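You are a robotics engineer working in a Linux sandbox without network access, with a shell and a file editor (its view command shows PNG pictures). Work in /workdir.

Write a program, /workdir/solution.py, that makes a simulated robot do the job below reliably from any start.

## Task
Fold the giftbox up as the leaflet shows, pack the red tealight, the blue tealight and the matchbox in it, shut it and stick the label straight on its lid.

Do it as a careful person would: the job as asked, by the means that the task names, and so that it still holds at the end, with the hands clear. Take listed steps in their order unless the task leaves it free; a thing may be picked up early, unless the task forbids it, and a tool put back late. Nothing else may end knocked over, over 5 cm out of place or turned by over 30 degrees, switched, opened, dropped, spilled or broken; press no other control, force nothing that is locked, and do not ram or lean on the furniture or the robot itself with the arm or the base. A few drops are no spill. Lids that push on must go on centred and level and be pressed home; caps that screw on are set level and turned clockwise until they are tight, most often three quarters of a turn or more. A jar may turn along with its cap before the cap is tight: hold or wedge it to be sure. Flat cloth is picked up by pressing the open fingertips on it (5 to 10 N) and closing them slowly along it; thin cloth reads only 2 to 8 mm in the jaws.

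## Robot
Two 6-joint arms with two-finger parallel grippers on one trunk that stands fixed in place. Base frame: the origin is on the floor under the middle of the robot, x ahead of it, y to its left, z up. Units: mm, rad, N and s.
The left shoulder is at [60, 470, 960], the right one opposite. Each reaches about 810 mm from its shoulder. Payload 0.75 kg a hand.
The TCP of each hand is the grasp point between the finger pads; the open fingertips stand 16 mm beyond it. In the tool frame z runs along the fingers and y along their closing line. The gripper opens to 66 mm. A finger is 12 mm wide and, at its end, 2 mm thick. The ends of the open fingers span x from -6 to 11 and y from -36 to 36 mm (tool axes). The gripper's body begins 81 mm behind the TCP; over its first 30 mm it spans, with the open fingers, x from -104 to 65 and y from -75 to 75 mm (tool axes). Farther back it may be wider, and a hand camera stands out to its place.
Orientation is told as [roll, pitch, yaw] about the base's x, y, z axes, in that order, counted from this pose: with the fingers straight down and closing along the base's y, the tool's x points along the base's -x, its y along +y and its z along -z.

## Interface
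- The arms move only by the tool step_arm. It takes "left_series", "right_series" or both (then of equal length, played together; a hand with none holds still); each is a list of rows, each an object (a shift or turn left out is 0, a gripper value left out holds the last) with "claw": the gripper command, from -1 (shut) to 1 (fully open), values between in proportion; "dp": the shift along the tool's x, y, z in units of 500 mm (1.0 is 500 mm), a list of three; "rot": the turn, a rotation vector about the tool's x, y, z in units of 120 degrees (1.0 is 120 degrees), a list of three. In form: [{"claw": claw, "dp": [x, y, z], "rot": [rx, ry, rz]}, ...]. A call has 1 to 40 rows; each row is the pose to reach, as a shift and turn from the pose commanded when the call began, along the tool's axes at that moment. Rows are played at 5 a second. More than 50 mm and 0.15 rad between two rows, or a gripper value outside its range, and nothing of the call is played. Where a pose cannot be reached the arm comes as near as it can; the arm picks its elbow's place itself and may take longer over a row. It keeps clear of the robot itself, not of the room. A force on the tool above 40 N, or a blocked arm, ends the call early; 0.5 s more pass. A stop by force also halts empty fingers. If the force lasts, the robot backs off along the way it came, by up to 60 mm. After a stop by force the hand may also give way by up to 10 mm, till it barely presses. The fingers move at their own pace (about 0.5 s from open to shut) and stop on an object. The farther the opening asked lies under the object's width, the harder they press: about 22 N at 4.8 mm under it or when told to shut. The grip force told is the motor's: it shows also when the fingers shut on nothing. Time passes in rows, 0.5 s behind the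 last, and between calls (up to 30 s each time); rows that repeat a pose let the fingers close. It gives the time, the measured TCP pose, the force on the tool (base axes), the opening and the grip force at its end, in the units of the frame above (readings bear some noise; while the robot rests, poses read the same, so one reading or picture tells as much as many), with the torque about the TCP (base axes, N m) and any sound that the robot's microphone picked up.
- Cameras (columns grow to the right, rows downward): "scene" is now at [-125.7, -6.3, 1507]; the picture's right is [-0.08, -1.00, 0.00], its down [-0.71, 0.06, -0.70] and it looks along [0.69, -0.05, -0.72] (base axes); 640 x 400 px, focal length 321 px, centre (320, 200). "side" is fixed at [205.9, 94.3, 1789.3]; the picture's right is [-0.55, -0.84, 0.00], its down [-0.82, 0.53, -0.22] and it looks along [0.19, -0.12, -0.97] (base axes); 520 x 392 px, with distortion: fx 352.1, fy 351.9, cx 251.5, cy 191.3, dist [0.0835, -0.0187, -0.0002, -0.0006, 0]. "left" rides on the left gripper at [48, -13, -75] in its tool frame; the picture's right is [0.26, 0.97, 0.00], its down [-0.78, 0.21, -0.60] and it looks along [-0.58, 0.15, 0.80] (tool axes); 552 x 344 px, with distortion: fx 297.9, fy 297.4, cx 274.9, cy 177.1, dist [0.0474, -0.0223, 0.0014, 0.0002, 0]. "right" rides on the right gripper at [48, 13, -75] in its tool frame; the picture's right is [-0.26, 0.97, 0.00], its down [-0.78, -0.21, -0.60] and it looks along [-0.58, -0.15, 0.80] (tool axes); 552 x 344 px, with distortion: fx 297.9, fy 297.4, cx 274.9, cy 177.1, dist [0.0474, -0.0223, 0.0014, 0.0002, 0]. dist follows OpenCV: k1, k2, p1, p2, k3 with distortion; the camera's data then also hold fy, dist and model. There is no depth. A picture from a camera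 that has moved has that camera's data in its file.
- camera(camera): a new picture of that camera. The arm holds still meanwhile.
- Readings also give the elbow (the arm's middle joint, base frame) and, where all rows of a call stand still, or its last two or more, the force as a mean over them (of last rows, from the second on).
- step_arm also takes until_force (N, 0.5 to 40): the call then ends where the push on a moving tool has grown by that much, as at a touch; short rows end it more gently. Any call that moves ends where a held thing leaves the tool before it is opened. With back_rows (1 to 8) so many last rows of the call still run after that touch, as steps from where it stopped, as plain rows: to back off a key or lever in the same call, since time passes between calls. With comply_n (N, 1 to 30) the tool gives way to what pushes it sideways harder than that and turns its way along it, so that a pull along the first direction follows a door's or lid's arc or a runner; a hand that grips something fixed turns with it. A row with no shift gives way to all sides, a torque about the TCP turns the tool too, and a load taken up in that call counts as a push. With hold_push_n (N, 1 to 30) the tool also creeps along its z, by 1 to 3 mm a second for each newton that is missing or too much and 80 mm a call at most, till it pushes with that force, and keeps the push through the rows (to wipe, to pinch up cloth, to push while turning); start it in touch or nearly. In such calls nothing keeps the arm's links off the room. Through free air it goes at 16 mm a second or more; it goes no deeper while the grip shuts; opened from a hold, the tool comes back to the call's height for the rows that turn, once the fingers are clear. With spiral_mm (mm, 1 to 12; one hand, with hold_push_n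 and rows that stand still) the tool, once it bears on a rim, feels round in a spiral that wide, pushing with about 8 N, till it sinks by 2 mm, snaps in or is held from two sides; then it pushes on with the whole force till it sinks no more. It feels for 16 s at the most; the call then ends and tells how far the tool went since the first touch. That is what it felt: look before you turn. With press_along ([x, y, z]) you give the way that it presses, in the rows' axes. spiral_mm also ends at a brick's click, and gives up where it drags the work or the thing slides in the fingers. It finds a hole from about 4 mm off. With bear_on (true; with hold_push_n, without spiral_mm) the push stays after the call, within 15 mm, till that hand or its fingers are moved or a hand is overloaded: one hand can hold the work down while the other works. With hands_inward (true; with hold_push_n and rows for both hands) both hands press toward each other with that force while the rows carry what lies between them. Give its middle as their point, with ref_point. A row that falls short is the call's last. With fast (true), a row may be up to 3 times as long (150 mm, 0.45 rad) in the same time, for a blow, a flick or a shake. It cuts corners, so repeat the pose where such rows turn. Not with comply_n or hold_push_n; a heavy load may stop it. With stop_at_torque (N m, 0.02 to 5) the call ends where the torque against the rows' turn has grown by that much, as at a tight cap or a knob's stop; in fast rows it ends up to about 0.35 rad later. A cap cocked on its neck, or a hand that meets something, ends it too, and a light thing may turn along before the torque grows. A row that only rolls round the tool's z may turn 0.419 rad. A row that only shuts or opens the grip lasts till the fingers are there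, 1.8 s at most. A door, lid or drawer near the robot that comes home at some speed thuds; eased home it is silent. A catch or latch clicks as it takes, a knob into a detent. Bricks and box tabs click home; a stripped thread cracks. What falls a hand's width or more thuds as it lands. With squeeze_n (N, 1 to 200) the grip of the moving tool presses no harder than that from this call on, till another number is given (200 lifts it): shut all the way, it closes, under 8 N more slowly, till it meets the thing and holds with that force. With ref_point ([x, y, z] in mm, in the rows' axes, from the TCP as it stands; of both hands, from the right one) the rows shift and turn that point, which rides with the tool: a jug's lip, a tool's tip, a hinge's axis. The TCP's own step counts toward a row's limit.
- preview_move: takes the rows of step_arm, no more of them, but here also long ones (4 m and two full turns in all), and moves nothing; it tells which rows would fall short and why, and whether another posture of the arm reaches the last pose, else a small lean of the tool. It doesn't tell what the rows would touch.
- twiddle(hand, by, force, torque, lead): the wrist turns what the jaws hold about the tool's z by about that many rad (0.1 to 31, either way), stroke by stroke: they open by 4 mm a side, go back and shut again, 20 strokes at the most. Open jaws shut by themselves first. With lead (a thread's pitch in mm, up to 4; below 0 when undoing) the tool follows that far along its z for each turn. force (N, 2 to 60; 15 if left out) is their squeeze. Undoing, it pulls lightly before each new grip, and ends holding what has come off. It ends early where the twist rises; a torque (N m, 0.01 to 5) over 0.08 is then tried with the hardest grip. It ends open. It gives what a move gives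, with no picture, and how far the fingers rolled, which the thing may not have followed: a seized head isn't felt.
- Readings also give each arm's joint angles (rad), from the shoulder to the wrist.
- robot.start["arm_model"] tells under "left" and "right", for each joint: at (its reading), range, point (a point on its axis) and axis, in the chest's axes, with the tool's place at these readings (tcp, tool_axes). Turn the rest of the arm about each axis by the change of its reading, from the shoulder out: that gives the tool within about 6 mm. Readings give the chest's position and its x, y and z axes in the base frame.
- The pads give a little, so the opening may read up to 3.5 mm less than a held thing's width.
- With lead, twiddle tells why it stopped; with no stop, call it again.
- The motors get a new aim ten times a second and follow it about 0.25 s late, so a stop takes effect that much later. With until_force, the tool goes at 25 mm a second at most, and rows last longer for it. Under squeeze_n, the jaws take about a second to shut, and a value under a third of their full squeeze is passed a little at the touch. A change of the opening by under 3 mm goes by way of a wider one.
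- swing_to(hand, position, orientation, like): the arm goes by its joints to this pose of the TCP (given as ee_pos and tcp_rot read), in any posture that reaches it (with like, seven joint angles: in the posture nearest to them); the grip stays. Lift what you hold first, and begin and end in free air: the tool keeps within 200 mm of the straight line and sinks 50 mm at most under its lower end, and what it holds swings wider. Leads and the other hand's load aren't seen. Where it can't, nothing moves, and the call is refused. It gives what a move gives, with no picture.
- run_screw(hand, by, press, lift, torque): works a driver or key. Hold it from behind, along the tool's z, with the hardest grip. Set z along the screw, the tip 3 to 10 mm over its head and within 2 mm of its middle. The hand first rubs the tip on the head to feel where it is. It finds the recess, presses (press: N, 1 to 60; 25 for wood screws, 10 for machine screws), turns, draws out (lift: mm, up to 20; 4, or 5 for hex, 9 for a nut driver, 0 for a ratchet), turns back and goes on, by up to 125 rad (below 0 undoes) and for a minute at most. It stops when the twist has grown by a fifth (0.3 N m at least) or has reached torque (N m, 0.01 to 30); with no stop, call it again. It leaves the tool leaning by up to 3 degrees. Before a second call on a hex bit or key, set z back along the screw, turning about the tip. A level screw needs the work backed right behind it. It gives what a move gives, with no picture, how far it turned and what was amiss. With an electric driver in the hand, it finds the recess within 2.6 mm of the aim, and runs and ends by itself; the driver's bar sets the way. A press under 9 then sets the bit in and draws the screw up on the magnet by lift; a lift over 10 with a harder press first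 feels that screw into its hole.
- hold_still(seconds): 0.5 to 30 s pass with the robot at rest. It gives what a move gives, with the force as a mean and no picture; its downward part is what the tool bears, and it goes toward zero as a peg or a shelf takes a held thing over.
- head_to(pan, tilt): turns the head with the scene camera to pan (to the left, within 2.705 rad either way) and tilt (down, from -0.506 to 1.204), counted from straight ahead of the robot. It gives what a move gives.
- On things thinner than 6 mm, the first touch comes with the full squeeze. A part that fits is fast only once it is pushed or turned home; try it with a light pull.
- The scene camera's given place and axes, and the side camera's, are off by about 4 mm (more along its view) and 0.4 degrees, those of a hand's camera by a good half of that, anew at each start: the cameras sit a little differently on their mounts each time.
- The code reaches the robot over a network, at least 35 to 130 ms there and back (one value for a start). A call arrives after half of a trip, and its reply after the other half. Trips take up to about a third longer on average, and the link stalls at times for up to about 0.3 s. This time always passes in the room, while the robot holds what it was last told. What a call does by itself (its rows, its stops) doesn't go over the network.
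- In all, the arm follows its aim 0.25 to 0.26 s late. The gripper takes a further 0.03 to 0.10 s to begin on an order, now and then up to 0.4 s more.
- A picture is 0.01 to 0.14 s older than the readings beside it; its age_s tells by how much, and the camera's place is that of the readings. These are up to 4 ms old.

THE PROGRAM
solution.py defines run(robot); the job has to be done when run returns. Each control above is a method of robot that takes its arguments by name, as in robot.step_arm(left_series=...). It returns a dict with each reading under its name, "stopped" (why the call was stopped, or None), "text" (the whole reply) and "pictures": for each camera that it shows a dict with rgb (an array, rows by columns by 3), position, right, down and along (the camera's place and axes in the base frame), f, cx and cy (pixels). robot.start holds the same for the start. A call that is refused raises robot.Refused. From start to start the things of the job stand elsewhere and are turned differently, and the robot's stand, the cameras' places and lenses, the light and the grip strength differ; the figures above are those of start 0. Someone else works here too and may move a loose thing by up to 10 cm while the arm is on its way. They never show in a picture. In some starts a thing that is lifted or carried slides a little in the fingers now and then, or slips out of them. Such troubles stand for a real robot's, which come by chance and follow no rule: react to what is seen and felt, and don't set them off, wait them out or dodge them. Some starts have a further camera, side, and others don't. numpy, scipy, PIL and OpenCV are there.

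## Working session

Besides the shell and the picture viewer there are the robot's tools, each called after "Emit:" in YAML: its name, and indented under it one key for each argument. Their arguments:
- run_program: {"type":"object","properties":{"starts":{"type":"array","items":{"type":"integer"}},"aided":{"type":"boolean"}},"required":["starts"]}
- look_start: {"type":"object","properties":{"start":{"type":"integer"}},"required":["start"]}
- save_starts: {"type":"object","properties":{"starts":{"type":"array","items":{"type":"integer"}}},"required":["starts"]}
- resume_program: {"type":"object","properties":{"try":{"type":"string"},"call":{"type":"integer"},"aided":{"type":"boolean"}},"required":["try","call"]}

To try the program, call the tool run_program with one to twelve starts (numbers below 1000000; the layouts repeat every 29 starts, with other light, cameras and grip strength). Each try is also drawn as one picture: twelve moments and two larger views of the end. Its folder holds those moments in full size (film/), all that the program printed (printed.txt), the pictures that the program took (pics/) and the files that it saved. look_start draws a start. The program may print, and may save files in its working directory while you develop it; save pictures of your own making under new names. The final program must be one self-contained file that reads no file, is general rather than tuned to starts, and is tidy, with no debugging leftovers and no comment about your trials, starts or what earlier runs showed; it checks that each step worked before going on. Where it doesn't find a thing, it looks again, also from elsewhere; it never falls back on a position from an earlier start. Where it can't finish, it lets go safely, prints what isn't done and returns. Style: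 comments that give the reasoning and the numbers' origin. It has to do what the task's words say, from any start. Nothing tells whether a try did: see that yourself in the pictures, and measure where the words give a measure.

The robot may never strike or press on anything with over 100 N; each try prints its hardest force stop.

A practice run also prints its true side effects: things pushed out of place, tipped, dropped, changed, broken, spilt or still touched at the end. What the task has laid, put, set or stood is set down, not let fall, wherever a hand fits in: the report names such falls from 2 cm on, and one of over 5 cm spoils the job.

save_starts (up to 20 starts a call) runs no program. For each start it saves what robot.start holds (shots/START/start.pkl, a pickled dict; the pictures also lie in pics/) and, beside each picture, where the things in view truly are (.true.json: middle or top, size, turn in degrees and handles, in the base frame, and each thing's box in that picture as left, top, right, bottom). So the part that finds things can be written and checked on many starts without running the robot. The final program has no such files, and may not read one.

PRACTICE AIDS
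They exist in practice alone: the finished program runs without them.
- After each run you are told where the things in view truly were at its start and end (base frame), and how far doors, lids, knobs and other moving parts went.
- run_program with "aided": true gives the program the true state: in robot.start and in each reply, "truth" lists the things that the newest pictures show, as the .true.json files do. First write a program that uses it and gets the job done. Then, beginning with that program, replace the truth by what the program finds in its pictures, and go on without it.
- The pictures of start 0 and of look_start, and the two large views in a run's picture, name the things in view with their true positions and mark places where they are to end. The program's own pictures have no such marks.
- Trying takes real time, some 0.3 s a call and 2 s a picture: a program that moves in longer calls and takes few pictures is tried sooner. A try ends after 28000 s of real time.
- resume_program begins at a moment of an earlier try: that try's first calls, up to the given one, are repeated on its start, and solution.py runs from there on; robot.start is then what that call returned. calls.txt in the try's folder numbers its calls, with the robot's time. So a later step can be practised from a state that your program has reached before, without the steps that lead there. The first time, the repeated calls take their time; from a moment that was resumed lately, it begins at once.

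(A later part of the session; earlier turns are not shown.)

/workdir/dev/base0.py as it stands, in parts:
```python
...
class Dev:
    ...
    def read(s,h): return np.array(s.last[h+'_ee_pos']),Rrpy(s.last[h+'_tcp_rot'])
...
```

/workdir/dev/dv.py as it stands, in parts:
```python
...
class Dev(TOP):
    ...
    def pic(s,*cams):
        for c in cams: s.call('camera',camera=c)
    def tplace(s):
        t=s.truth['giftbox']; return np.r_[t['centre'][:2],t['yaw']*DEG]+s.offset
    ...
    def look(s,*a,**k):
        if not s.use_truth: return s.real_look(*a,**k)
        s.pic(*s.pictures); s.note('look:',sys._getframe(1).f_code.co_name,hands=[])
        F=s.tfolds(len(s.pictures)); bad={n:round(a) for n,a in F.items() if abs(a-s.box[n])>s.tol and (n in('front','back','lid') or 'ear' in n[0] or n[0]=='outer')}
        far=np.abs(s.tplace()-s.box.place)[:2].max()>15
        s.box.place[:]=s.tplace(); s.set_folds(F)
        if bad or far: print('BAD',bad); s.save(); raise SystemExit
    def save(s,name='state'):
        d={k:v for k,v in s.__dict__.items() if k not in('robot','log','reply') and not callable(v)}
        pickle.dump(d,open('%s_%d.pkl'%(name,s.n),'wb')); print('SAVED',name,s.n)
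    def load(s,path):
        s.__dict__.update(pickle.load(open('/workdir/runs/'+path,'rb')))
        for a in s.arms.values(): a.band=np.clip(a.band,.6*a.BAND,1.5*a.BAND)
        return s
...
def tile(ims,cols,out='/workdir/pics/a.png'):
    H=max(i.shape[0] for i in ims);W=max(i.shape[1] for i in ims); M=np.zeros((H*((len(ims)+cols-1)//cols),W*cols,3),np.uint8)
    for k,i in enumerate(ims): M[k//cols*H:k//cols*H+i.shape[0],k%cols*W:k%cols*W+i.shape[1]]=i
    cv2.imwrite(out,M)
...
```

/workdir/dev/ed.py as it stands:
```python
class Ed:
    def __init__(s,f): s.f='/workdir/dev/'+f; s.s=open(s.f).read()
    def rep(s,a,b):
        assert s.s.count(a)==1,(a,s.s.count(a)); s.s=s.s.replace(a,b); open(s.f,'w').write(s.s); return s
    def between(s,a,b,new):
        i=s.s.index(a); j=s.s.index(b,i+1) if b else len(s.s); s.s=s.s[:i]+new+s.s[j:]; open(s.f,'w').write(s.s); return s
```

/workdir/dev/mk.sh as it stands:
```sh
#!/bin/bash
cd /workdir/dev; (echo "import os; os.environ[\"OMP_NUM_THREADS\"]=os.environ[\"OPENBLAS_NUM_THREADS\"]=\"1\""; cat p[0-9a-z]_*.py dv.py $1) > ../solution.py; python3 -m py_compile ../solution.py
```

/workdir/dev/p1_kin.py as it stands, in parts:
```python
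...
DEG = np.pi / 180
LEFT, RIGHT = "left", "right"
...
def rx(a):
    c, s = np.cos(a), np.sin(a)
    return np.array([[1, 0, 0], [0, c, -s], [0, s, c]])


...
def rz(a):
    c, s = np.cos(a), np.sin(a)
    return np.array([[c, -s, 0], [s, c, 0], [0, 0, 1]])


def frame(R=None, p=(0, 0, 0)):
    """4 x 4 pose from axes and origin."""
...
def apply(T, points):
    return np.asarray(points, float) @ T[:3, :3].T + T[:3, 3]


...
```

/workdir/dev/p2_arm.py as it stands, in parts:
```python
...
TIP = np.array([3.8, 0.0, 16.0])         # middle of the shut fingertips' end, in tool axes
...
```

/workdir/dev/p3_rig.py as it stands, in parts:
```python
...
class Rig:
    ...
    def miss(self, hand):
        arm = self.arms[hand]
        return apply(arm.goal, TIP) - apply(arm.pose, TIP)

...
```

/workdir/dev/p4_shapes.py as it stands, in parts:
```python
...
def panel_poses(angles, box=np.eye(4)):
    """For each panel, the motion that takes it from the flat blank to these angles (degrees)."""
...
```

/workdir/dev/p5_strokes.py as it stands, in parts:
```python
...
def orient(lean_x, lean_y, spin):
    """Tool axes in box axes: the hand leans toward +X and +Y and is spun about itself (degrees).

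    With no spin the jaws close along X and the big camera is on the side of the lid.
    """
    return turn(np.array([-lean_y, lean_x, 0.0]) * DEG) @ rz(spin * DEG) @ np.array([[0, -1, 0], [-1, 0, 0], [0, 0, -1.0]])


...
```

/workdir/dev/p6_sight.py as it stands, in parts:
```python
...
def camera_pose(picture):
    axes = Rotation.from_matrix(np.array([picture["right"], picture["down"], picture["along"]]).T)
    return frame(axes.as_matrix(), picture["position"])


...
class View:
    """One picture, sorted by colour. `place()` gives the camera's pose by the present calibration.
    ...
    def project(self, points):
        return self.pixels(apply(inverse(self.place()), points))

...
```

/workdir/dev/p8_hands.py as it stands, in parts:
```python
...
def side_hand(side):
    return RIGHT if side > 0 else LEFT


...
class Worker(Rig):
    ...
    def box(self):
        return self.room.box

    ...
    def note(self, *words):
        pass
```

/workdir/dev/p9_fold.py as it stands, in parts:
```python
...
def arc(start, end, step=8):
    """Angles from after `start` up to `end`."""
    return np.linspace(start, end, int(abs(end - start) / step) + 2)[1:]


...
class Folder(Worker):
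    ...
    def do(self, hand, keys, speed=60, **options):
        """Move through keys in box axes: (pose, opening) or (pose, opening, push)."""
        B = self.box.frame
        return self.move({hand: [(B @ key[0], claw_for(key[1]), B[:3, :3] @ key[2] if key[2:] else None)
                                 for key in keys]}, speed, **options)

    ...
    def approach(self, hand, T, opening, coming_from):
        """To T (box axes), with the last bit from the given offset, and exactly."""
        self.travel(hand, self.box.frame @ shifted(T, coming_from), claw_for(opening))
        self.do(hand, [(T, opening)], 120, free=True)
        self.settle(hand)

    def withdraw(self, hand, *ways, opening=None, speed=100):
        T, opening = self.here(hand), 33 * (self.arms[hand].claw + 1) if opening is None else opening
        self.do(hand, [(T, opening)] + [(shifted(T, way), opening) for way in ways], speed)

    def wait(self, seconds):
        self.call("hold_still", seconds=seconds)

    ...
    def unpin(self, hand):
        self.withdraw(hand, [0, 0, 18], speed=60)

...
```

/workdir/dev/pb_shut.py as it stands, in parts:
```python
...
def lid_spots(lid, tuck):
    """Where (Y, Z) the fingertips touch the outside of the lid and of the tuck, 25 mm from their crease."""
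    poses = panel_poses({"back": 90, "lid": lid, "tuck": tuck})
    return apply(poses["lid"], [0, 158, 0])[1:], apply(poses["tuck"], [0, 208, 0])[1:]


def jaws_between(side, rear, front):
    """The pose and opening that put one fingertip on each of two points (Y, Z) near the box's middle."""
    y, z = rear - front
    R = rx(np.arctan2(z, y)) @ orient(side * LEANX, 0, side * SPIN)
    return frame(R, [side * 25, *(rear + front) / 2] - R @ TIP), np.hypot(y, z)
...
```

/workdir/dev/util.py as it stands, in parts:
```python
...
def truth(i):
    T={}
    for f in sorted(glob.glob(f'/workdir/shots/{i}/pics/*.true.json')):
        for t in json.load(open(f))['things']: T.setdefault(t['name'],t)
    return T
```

```bash
cd /workdir/dev; cat > f4.py <<'E'
def run(robot):
    g=Dev(robot).load('088_start13/state_404.pkl'); g.pictures=('scene','left','right')
    side=-1; self=g; hand=side_hand(side)
    def st(*w):
        a=g.arms[hand]; d=g.tplace()-g.box.place; d=np.r_[rz(-g.box.place[2])[:2,:2]@d[:2],d[2]/DEG]
        print(g.n,*w,'e',g.box.frame[:3,:3].T@-g.miss(hand),'F',np.round(g.box.frame[:3,:3].T@a.force),'o',a.opening,[round(g.truth[k]['now'],1) for k in('lid','tuck','Lwing','Rwing','b')],d)
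    def lid_only(lid, lean=0, opening=62):
        rear = lid_spots(lid, 0)[0]
        return jaws_between(side, rear, rear - opening * np.array([np.cos(lean * DEG), np.sin(-lean * DEG)]))
    self.approach(hand, *lid_only(-5), [0, 0, 45]); st('at')
    for lid in range(5,60,5):
        self.do(hand,[lid_only(lid)],50); g.pic('right') ;st(lid)
E
./mk.sh f4.py
```

```text
(no output)
```

Emit:
resume_program:
  try: "088_start13"
  call: 404
  aided: true

```text
start 13: the program ran to its end; ended at 861 s after 28 calls; force stops 0; side effects: giftbox lid is still touched; giftbox right roll is still touched; picture: runs/089_start13/film.png
truly, at the start (base frame, mm): giftbox middle [386.0, -19.0, 749.0], turned -90.0 degrees; red tealight middle [321.0, 325.0, 759.0], turned -3.0 degrees; giftbox inside top [390.0, -19.0, 750.0], turned -90.0 degrees; blue tealight middle [585.0, 296.0, 759.0], turned 100.0 degrees; matchbox middle [468.0, 309.0, 756.0], turned -104.0 degrees; label middle [441.0, -324.0, 823.0], turned -90.0 degrees; giftbox front wall middle [317.0, -19.0, 749.0], turned to 0.0 degrees (shut 90.0, open 0.0); giftbox right front ear middle [319.0, -152.0, 749.0], turned to -0.0 degrees (shut 90.0, open 0.0); giftbox right outer wall middle [387.0, -159.0, 749.0], turned to 0.0 degrees (shut 90.0, open 0.0); giftbox left inner wall middle [386.0, 171.0, 749.0], turned to -0.0 degrees (shut 90.0, open 0.0); giftbox right wall top middle [387.0, -185.0, 749.0], turned to -0.0 degrees (shut 90.0, open 0.0); giftbox left wall top middle [386.0, 146.0, 749.0], turned to -0.0 degrees (shut 90.0, open 0.0); giftbox right inner wall middle [387.0, -210.0, 749.0], turned to -0.0 degrees (shut 90.0, open 0.0); giftbox left outer wall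 middle [386.0, 120.0, 749.0], turned to 0.0 degrees (shut 90.0, open 0.0); giftbox back wall middle [456.0, -19.0, 749.0], turned to -0.0 degrees (shut 90.0, open 0.0); giftbox right back ear middle [454.0, -152.0, 749.0], turned to 0.0 degrees (shut 90.0, open 0.0)
truly, at the end (base frame, mm): giftbox middle [397.0, 47.0, 749.0], turned -91.0 degrees; red tealight middle [323.0, 326.0, 759.0], turned -3.0 degrees; giftbox inside top [401.0, 47.0, 750.0], turned -91.0 degrees; blue tealight middle [587.0, 297.0, 759.0], turned 100.0 degrees; matchbox middle [470.0, 310.0, 756.0], turned -104.0 degrees; label middle [442.0, -323.0, 823.0], turned -90.0 degrees; giftbox right lid wing middle [395.0, -61.0, 813.0], turned to 90.5 degrees (shut 90.0, open 0.0); giftbox right wall top middle [396.0, -67.0, 796.0], turned to 88.5 degrees (shut 90.0, open 0.0); giftbox tuck flap middle [356.0, 47.0, 843.0], turned to 71.6 degrees (shut 90.0, open 0.0); giftbox right outer wall middle [396.0, -69.0, 773.0], turned to 89.6 degrees (shut 90.0, open 0.0); giftbox right inner wall middle [396.0, -64.0, 773.0], turned to 90.6 degrees (shut 90.0, open 0.0); giftbox lid middle [408.0, 47.0, 825.0], turned to 48.1 degrees (shut 90.0, open 0.0); giftbox right back ear middle [422.0, -67.0, 770.0], turned to 89.7 degrees (shut 90.0, open 0.0); giftbox front wall middle [352.0, 47.0, 772.0], turned to 91.4 degrees (shut 90.0, open 0.0); giftbox left lid wing middle [397.0, 154.0, 813.0], turned to 91.1 degrees (shut 90.0, open 0.0); giftbox left wall top middle [398.0, 161.0, 796.0], turned to 91.6 degrees (shut 90.0, open 0.0)
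truly, parts that move: giftbox front wall turns from 90 (shut) to 0 (open) degrees: 0 at the start, 0 to 91.5 on the way, 91.4 at the end; giftbox right front ear turns from 90 (shut) to 0 (open) degrees: -0 at the start, -0 to -0 on the way, -0 at the end; giftbox right outer wall turns from 90 (shut) to 0 (open) degrees: 0 at the start, 0 to 90.3 on the way, 89.6 at the end; giftbox left inner wall turns from 90 (shut) to 0 (open) degrees: -0 at the start, -0 to 87.5 on the way, 87.5 at the end; giftbox right wall top turns from 90 (shut) to 0 (open) degrees: -0 at the start, -0 to 88.5 on the way, 88.5 at the end; giftbox left wall top turns from 90 (shut) to 0 (open) degrees: -0 at the start, -0 to 91.6 on the way, 91.6 at the end; giftbox right inner wall turns from 90 (shut) to 0 (open) degrees: -0 at the start, -0 to 90.7 on the way, 90.6 at the end; giftbox left outer wall turns from 90 (shut) to 0 (open) degrees: 0 at the start, 0 to 90.4 on the way, 89.4 at the end
410 at e [0.6 1.7 1.3] F [ 4.  3. -0.] o 61.9 [-1.0, 71.6, 91.1, 90.6, 91.6] [ 0.  0. -1.]
412 5 e [-1.7  1.5 -0.4] F [ 6.  6. -1.] o 62.1 [1.1, 71.6, 91.1, 90.6, 91.6] [0. 0. 0.]
414 10 e [-2.   3.4 -0.7] F [ 4.  6. -1.] o 62.1 [4.4, 71.6, 91.1, 90.6, 91.6] [0. 0. 0.]
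416 15 e [-2.5  4.1 -0.5] F [ 6.  6. -1.] o 62.2 [8.3, 71.6, 91.1, 90.6, 91.6] [ 0. -1.  0.]
418 20 e [-3.1  4.7  0.6] F [ 5.  7. -0.] o 62.3 [11.0, 71.6, 91.1, 90.6, 91.6] [ 0.1 -2.   0. ]
420 25 e [-3.8  6.7  2. ] F [ 4.  7. -2.] o 62.3 [13.0, 71.6, 91.1, 90.5, 91.6] [-0.9 -3.   1. ]
422 30 e [-3.8  8.2  3.8] F [ 3.  5. -2.] o 62.5 [15.9, 71.6, 91.1, 90.5, 91.6] [-0.9 -4.   1. ]
424 35 e [-3.8  7.7  5. ] F [3. 7. 2.] o 62.4 [20.2, 71.6, 91.1, 90.5, 91.6] [-0.9 -4.   1. ]
426 40 e [-3.1  6.9  3.4] F [4. 5. 2.] o 62.3 [26.7, 71.6, 91.1, 90.5, 91.6] [-0.9 -4.   1. ]
428 45 e [-2.7  4.5  0.9] F [4. 6. 1.] o 62.3 [35.3, 71.6, 91.1, 90.5, 91.6] [-0.9 -4.   1. ]
430 50 e [-2.4  5.1  1.7] F [3. 5. 0.] o 62.3 [39.9, 71.6, 91.1, 90.5, 91.6] [-0.9 -4.   1. ]
432 55 e [-2.7  3.5 -0.1] F [1. 2. 0.] o 62.5 [48.1, 71.6, 91.1, 90.5, 91.6] [-0.9 -5.   1. ]
```

```bash
cd /workdir/dev; cat > pb_shut.py <<'E'


# ---------------------------------------------------------------- shutting the lid

def lid_spots(lid, tuck):
    """Where (Y, Z) the fingertips touch the outside of the lid and of the tuck, on both sides of their crease."""
    poses = panel_poses({"back": 90, "lid": lid, "tuck": tuck})
    return apply(poses["lid"], [0, 160, 0])[1:], apply(poses["tuck"], [0, 204, 0])[1:]


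class Closer(Folder):
    def shut(self, side):
        """One finger swings the lid, the other bends the tuck in so that it passes inside the front wall."""
        hand = side_hand(side)

        def jaws(lid, rear, front):
            y, z = rear - front
            R = rx(np.arctan2(z, y)) @ orient(side * 10, 0, side * 90)
            # The lid's crease takes 3 N to break and 1.8 N from then on.
            push = np.interp(lid, [0, 8, 22, 35], [0, 3, 3, 1.8]) * np.array([0, -np.cos(lid * DEG), -np.sin(lid * DEG)])
            return frame(R, [-side * 15, *(rear + front) / 2] - R @ TIP), np.hypot(y, z), push

        def lid_only(lid, lean=0, opening=62):
            rear = lid_spots(lid, 0)[0]
            return jaws(lid, rear, rear - opening * np.array([np.cos(lean * DEG), np.sin(lean * DEG)]))

        def both(lid, tuck):
            return jaws(lid, *lid_spots(lid, tuck))

        start, tuck = min(self.box["lid"], 45) - 5, self.box["tuck"]
        self.approach(hand, *lid_only(start)[:2], [0, 0, 45])
        self.do(hand, [lid_only(lid) for lid in arc(start, 48, 5)], 50)
        self.box["lid"] = 48
        self.look()
        self.do(hand, [both(49, angle) for angle in arc(tuck - 12, 116)], 30)
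        self.note("tuck bent")
        self.do(hand, [both(56, 118), both(63, 118), both(70, 115), both(76, 110)], 25)
        self.note("tuck in")
        self.do(hand, [lid_only(77, 28, 40), lid_only(79, 10, 52)], 30)
        self.note("let go")
        self.do(hand, [lid_only(lid, 10, 52) for lid in (84, 90)], 20)
        self.note("down")
        for force in (5, 10, 20):
            self.do(hand, [lid_only(90, 10, 52)[:2] + ([0, 0, -force],)] * 3)
            self.note("pressed")
        self.withdraw(hand, [0, 0, 50], speed=30)
        self.box["lid"] = self.box["tuck"] = 90
        self.look()
E
cat > f4.py <<'E'
def run(robot):
    g=Dev(robot).load('088_start13/state_404.pkl'); g.pictures=('scene','left','right')
    side=-1
    g.shut(side); g.save(); g.unpin(RIGHT); g.wait(20); g.look(); g.save()
E
./mk.sh f4.py
```

```text
(no output)
```

Emit:
resume_program:
  try: "088_start13"
  call: 404
  aided: true

```text
start 13: the program ran to its end; ended at 895 s after 23 calls; force stops 0; side effects: none; picture: runs/090_start13/film.png
truly, at the start (base frame, mm): giftbox middle [386.0, -19.0, 749.0], turned -90.0 degrees; red tealight middle [321.0, 325.0, 759.0], turned -3.0 degrees; giftbox inside top [390.0, -19.0, 750.0], turned -90.0 degrees; blue tealight middle [585.0, 296.0, 759.0], turned 100.0 degrees; matchbox middle [468.0, 309.0, 756.0], turned -104.0 degrees; label middle [441.0, -324.0, 823.0], turned -90.0 degrees; giftbox front wall middle [317.0, -19.0, 749.0], turned to 0.0 degrees (shut 90.0, open 0.0); giftbox right front ear middle [319.0, -152.0, 749.0], turned to -0.0 degrees (shut 90.0, open 0.0); giftbox right outer wall middle [387.0, -159.0, 749.0], turned to 0.0 degrees (shut 90.0, open 0.0); giftbox left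 inner wall middle [386.0, 171.0, 749.0], turned to -0.0 degrees (shut 90.0, open 0.0); giftbox right wall top middle [387.0, -185.0, 749.0], turned to -0.0 degrees (shut 90.0, open 0.0); giftbox left wall top middle [386.0, 146.0, 749.0], turned to -0.0 degrees (shut 90.0, open 0.0); giftbox right inner wall middle [387.0, -210.0, 749.0], turned to -0.0 degrees (shut 90.0, open 0.0); giftbox left outer wall middle [386.0, 120.0, 749.0], turned to 0.0 degrees (shut 90.0, open 0.0); giftbox back wall middle [456.0, -19.0, 749.0], turned to -0.0 degrees (shut 90.0, open 0.0); giftbox right back ear middle [454.0, -152.0, 749.0], turned to 0.0 degrees (shut 90.0, open 0.0)
truly, at the end (base frame, mm): giftbox middle [400.0, 47.0, 749.0], turned -92.0 degrees; red tealight middle [323.0, 326.0, 759.0], turned -3.0 degrees; giftbox inside top [404.0, 46.0, 750.0], turned -92.0 degrees; blue tealight middle [587.0, 297.0, 759.0], turned 100.0 degrees; matchbox middle [470.0, 310.0, 756.0], turned -104.0 degrees; label middle [442.0, -323.0, 823.0], turned -90.0 degrees; giftbox right wall top middle [396.0, -67.0, 796.0], turned to 88.6 degrees (shut 90.0, open 0.0); giftbox right lid wing middle [396.0, -61.0, 777.0], turned to 90.5 degrees (shut 90.0, open 0.0); giftbox right inner wall middle [396.0, -64.0, 773.0], turned to 90.6 degrees (shut 90.0, open 0.0); giftbox right outer wall middle [396.0, -69.0, 773.0], turned to 89.4 degrees (shut 90.0, open 0.0); giftbox right front ear middle [369.0, -66.0, 771.0], turned to 89.4 degrees (shut 90.0, open 0.0); giftbox lid middle [399.0, 47.0, 794.0], turned to 90.9 degrees (shut 90.0, open 0.0); giftbox front wall middle [353.0, 48.0, 772.0], turned to 88.8 degrees (shut 90.0, open 0.0); giftbox tuck flap middle [355.0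, 48.0, 771.0], turned to 88.6 degrees (shut 90.0, open 0.0); green project board middle [453.0, -18.0, 744.0], turned -90.0 degrees; giftbox back wall middle [445.0, 45.0, 773.0], turned to 91.6 degrees (shut 90.0, open 0.0)
truly, parts that move: giftbox front wall turns from 90 (shut) to 0 (open) degrees: 0 at the start, 0 to 91.5 on the way, 88.8 at the end; giftbox right front ear turns from 90 (shut) to 0 (open) degrees: -0 at the start, -0 to 89.9 on the way, 89.4 at the end; giftbox right outer wall turns from 90 (shut) to 0 (open) degrees: 0 at the start, 0 to 90.5 on the way, 89.4 at the end; giftbox left inner wall turns from 90 (shut) to 0 (open) degrees: -0 at the start, -0 to -0 on the way, -0 at the end; giftbox right wall top turns from 90 (shut) to 0 (open) degrees: -0 at the start, -0 to 88.6 on the way, 88.6 at the end; giftbox left wall top turns from 90 (shut) to 0 (open) degrees: -0 at the start, -0 to 91.6 on the way, 91.5 at the end; giftbox right inner wall turns from 90 (shut) to 0 (open) degrees: -0 at the start, -0 to 90.7 on the way, 90.6 at the end; giftbox left outer wall turns from 90 (shut) to 0 (open) degrees: 0 at the start, 0 to 0 on the way, 0 at the end
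411 look: shut t851 l e[-3.1  4.6  0.3] F[4 7 0] o62.5  | box off [ 0.1 -2.   0. ] t0, lid 42
412 tuck bent t856 l e[ 3.7 -6.4  0.1] F[4 3 2] o25.1  | lid 50, tuck 104
413 tuck in t860 l e[ 2.7 -3.3  1. ] F[-1 -2  8] o27.2  | lid 74
414 let go t865 l e[ 1.1  2.1 -0.2] F[-4 -2  2] o52.0  | lid 78, tuck 100
415 down t866 l e[0.8 2.  0.9] F[1 2 4] o52.0  | f 89, lid 88, tuck 91
416 pressed t868 l e[-0.3  0.9 -0.9] F[2 2 1] o52.0  | 
417 pressed t869 l e[-1.7 -0.7 -2.3] F[3 3 1] o52.0  | lid 91, tuck 88
418 pressed t870 l e[-1.7 -0.7 -2.5] F[-1  1  5] o51.6  | 
422 look: shut t872 l e[ 0.6 -0.5  0.6] F[ 1  1 -3] o51.6  | 
SAVED state 422
427 look: run t894 r e[-2.2  1.9  5.4] F[ 0  0 -3] o0.3  | 
SAVED state 427
```

```bash
cd /workdir/dev
python3 - <<'E'
from ed import Ed
e=Ed('pb_shut.py')
e.rep('def jaws(lid, rear, front):','def jaws(lid, rear, front, share=1):')
e.rep('np.hypot(y, z), push','np.hypot(y, z), share * push')
e.rep('return jaws(lid, *lid_spots(lid, tuck))','return jaws(lid, *lid_spots(lid, tuck), 0.55)')
e.rep('arc(tuck - 12, 116)','arc(tuck - 12, 119)').rep('both(56, 118), both(63, 118), both(70, 115), both(76, 110)','both(56, 120), both(63, 120), both(70, 117), both(77, 112)')
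e.rep('lid_only(77, 28, 40), lid_only(79, 10, 52)','lid_only(78, 28, 40), lid_only(80, 10, 52)')
E
cat e51.py | head -50
cat > t.py <<'E'
exec(open('opt.py').read())
ims=[]
for n in(0,1,2,3,5,7,9,12,14,20,25,28):
    s=pickle.load(open('/workdir/shots/%d/start.pkl'%n,'rb')); p=s['pictures']['scene']; G=camera_pose(p); v=View(p,lambda:G)
    import json; T=json.load(open(glob.glob('/workdir/shots/%d/pics/*scene.true.json'%n)[0]))
    L=[t for t in (T if isinstance(T,list) else T['things']) if 'leaflet' in t['name'] or 'sheet' in t['name'] or 'instr' in t['name']]
    if n==0: print([t['name'] for t in (T if isinstance(T,list) else T['things'])])
    c=v.project(np.array([[755.,s['pictures']['scene']['position'][1]*0,850]]))[0]
    ims.append(cv2.resize(p['rgb'][max(0,int(c[1])-50):int(c[1])+60,int(c[0])-110:int(c[0])+110,::-1],None,fx=1.8,fy=1.8,interpolation=cv2.INTER_CUBIC))
tile(ims,4)
E
python3 t.py
```

```text
def setup(robot):
    g=DevRig(robot); g.load('/workdir/runs/060_start13/state_56.pkl'); only('zz')
    off=g.box.place[:2]-[386.4,-19]
    L=frame(AHEAD,(441+off[0],-324+off[1],823)); a=g.arms[RIGHT]
    g.move({LEFT:[shifted(g.arms[LEFT].goal,[10,70,10])]})
    def K(y,z,o,p=4,k=-35,x=0,r=0,f=(0,0,0)):
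        R=ry(r*DEG)@pinchR(p,k); return (L@frame(R,np.array([x,y,z])-R@TIP),claw_for(o),L[:3,:3]@np.array(f,float))
    def st(tag):
        t=g.truth['label']; p=apply(inverse(L),apply(a.pose,TIP)); print(tag,p,'F',np.round(L[:3,:3].T@a.force),'o',a.opening,t['centre'],t['foot_top_z'],t['tilt'])
        if abs(g.truth['label']['centre'][0]-g.truth['label feeder']['centre'][0]+52)>1.5 or t['tilt']>3: print('FREE'); g.pic('left','right'); g.save(); raise SystemExit
    def trial(x,r,p,pulls=((-3,3),),d=6.5,dz=0):
        q=max(p-4,0); y=-10.3-d*np.cos(q*DEG); z=d*np.sin(q*DEG)+dz; k=dict(x=x,r=r,p=p)
        g.move({RIGHT:[K(-30,0,20,**k),K(y,z,20,**k)]},speed=60); g.settle(RIGHT,1)
        g.move({RIGHT:[K(y,z,o,**k) for o in(10,5,0,0,0,0,0,0,0)]},speed=20); st('pinch x%d r%d p%d'%(x,r,p))
        for dy,dz in pulls: g.move({RIGHT:[K(y+dy,z+dz,0,**k)]*4},speed=10); st('   pull %d %d'%(dy,dz))
        g.move({RIGHT:[K(y,z,0,**k)]*2+[K(y,z,20,**k)]*4})
    return g,L,K,st,trial
def run(robot):
    g,L,K,st,trial=setup(robot); a=g.arms[RIGHT]
    def st(tag):
        t=g.truth['label']; p=apply(inverse(L),apply(a.pose,TIP)); print(tag,p,'F',np.round(L[:3,:3].T@a.force),'o',a.opening,t['centre'],t['foot_top_z'],t['tilt'],t['yaw'])
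    k=dict(x=-26,p=12,k=-40)
    g.move({RIGHT:[K(-30,0,20,**k),K(-16,.8,20,**k)]},speed=60); g.settle(RIGHT,1)
    g.move({RIGHT:[K(-16,.8,o,**k) for o in(10,5,0,0,0,0,0,0,0)]},speed=20); st('pinch'); g.save()
    T0=K(-16,.8,0,**k)[0]
    def peel(r,up=0,back=0):
        c=np.array([-12.5,0,0]); R=ry(r*DEG); return L@frame(R,c-R@c+[0,-back,up])@inverse(L)@T0
    for r in(4,8,12,16,20):
        g.move({RIGHT:[peel(r,up=r/5)]*2},speed=30); st('roll %d'%r)
    g.pic('left')
    g.move({RIGHT:[peel(10,12),peel(0,20)]},speed=30); st('up'); g.pic('left','right'); g.save()
    g.call('hold_still',seconds=10); st('held')
    g.move({RIGHT:[K(-16,40,0,x=-26,p=40,k=-10)]},speed=80); st('p40'); g.pic('left','right')
    g.move({RIGHT:[K(-16,70,0,x=-26,p=80,k=0)]},speed=80); st('p80'); g.pic('left')
    g.move({RIGHT:[K(-16,70,20,x=-26,p=80,k=0)]*8},speed=80); st('open'); g.pic('left')
['giftbox', 'red tealight', 'giftbox inside', 'blue tealight', 'matchbox', 'label', 'giftbox tuck flap', 'giftbox lid', 'giftbox right inner wall', 'giftbox right wall top', 'giftbox right back ear', 'giftbox right lid wing', 'giftbox right outer wall', 'giftbox back wall', 'giftbox left lid wing', 'green project board']
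```

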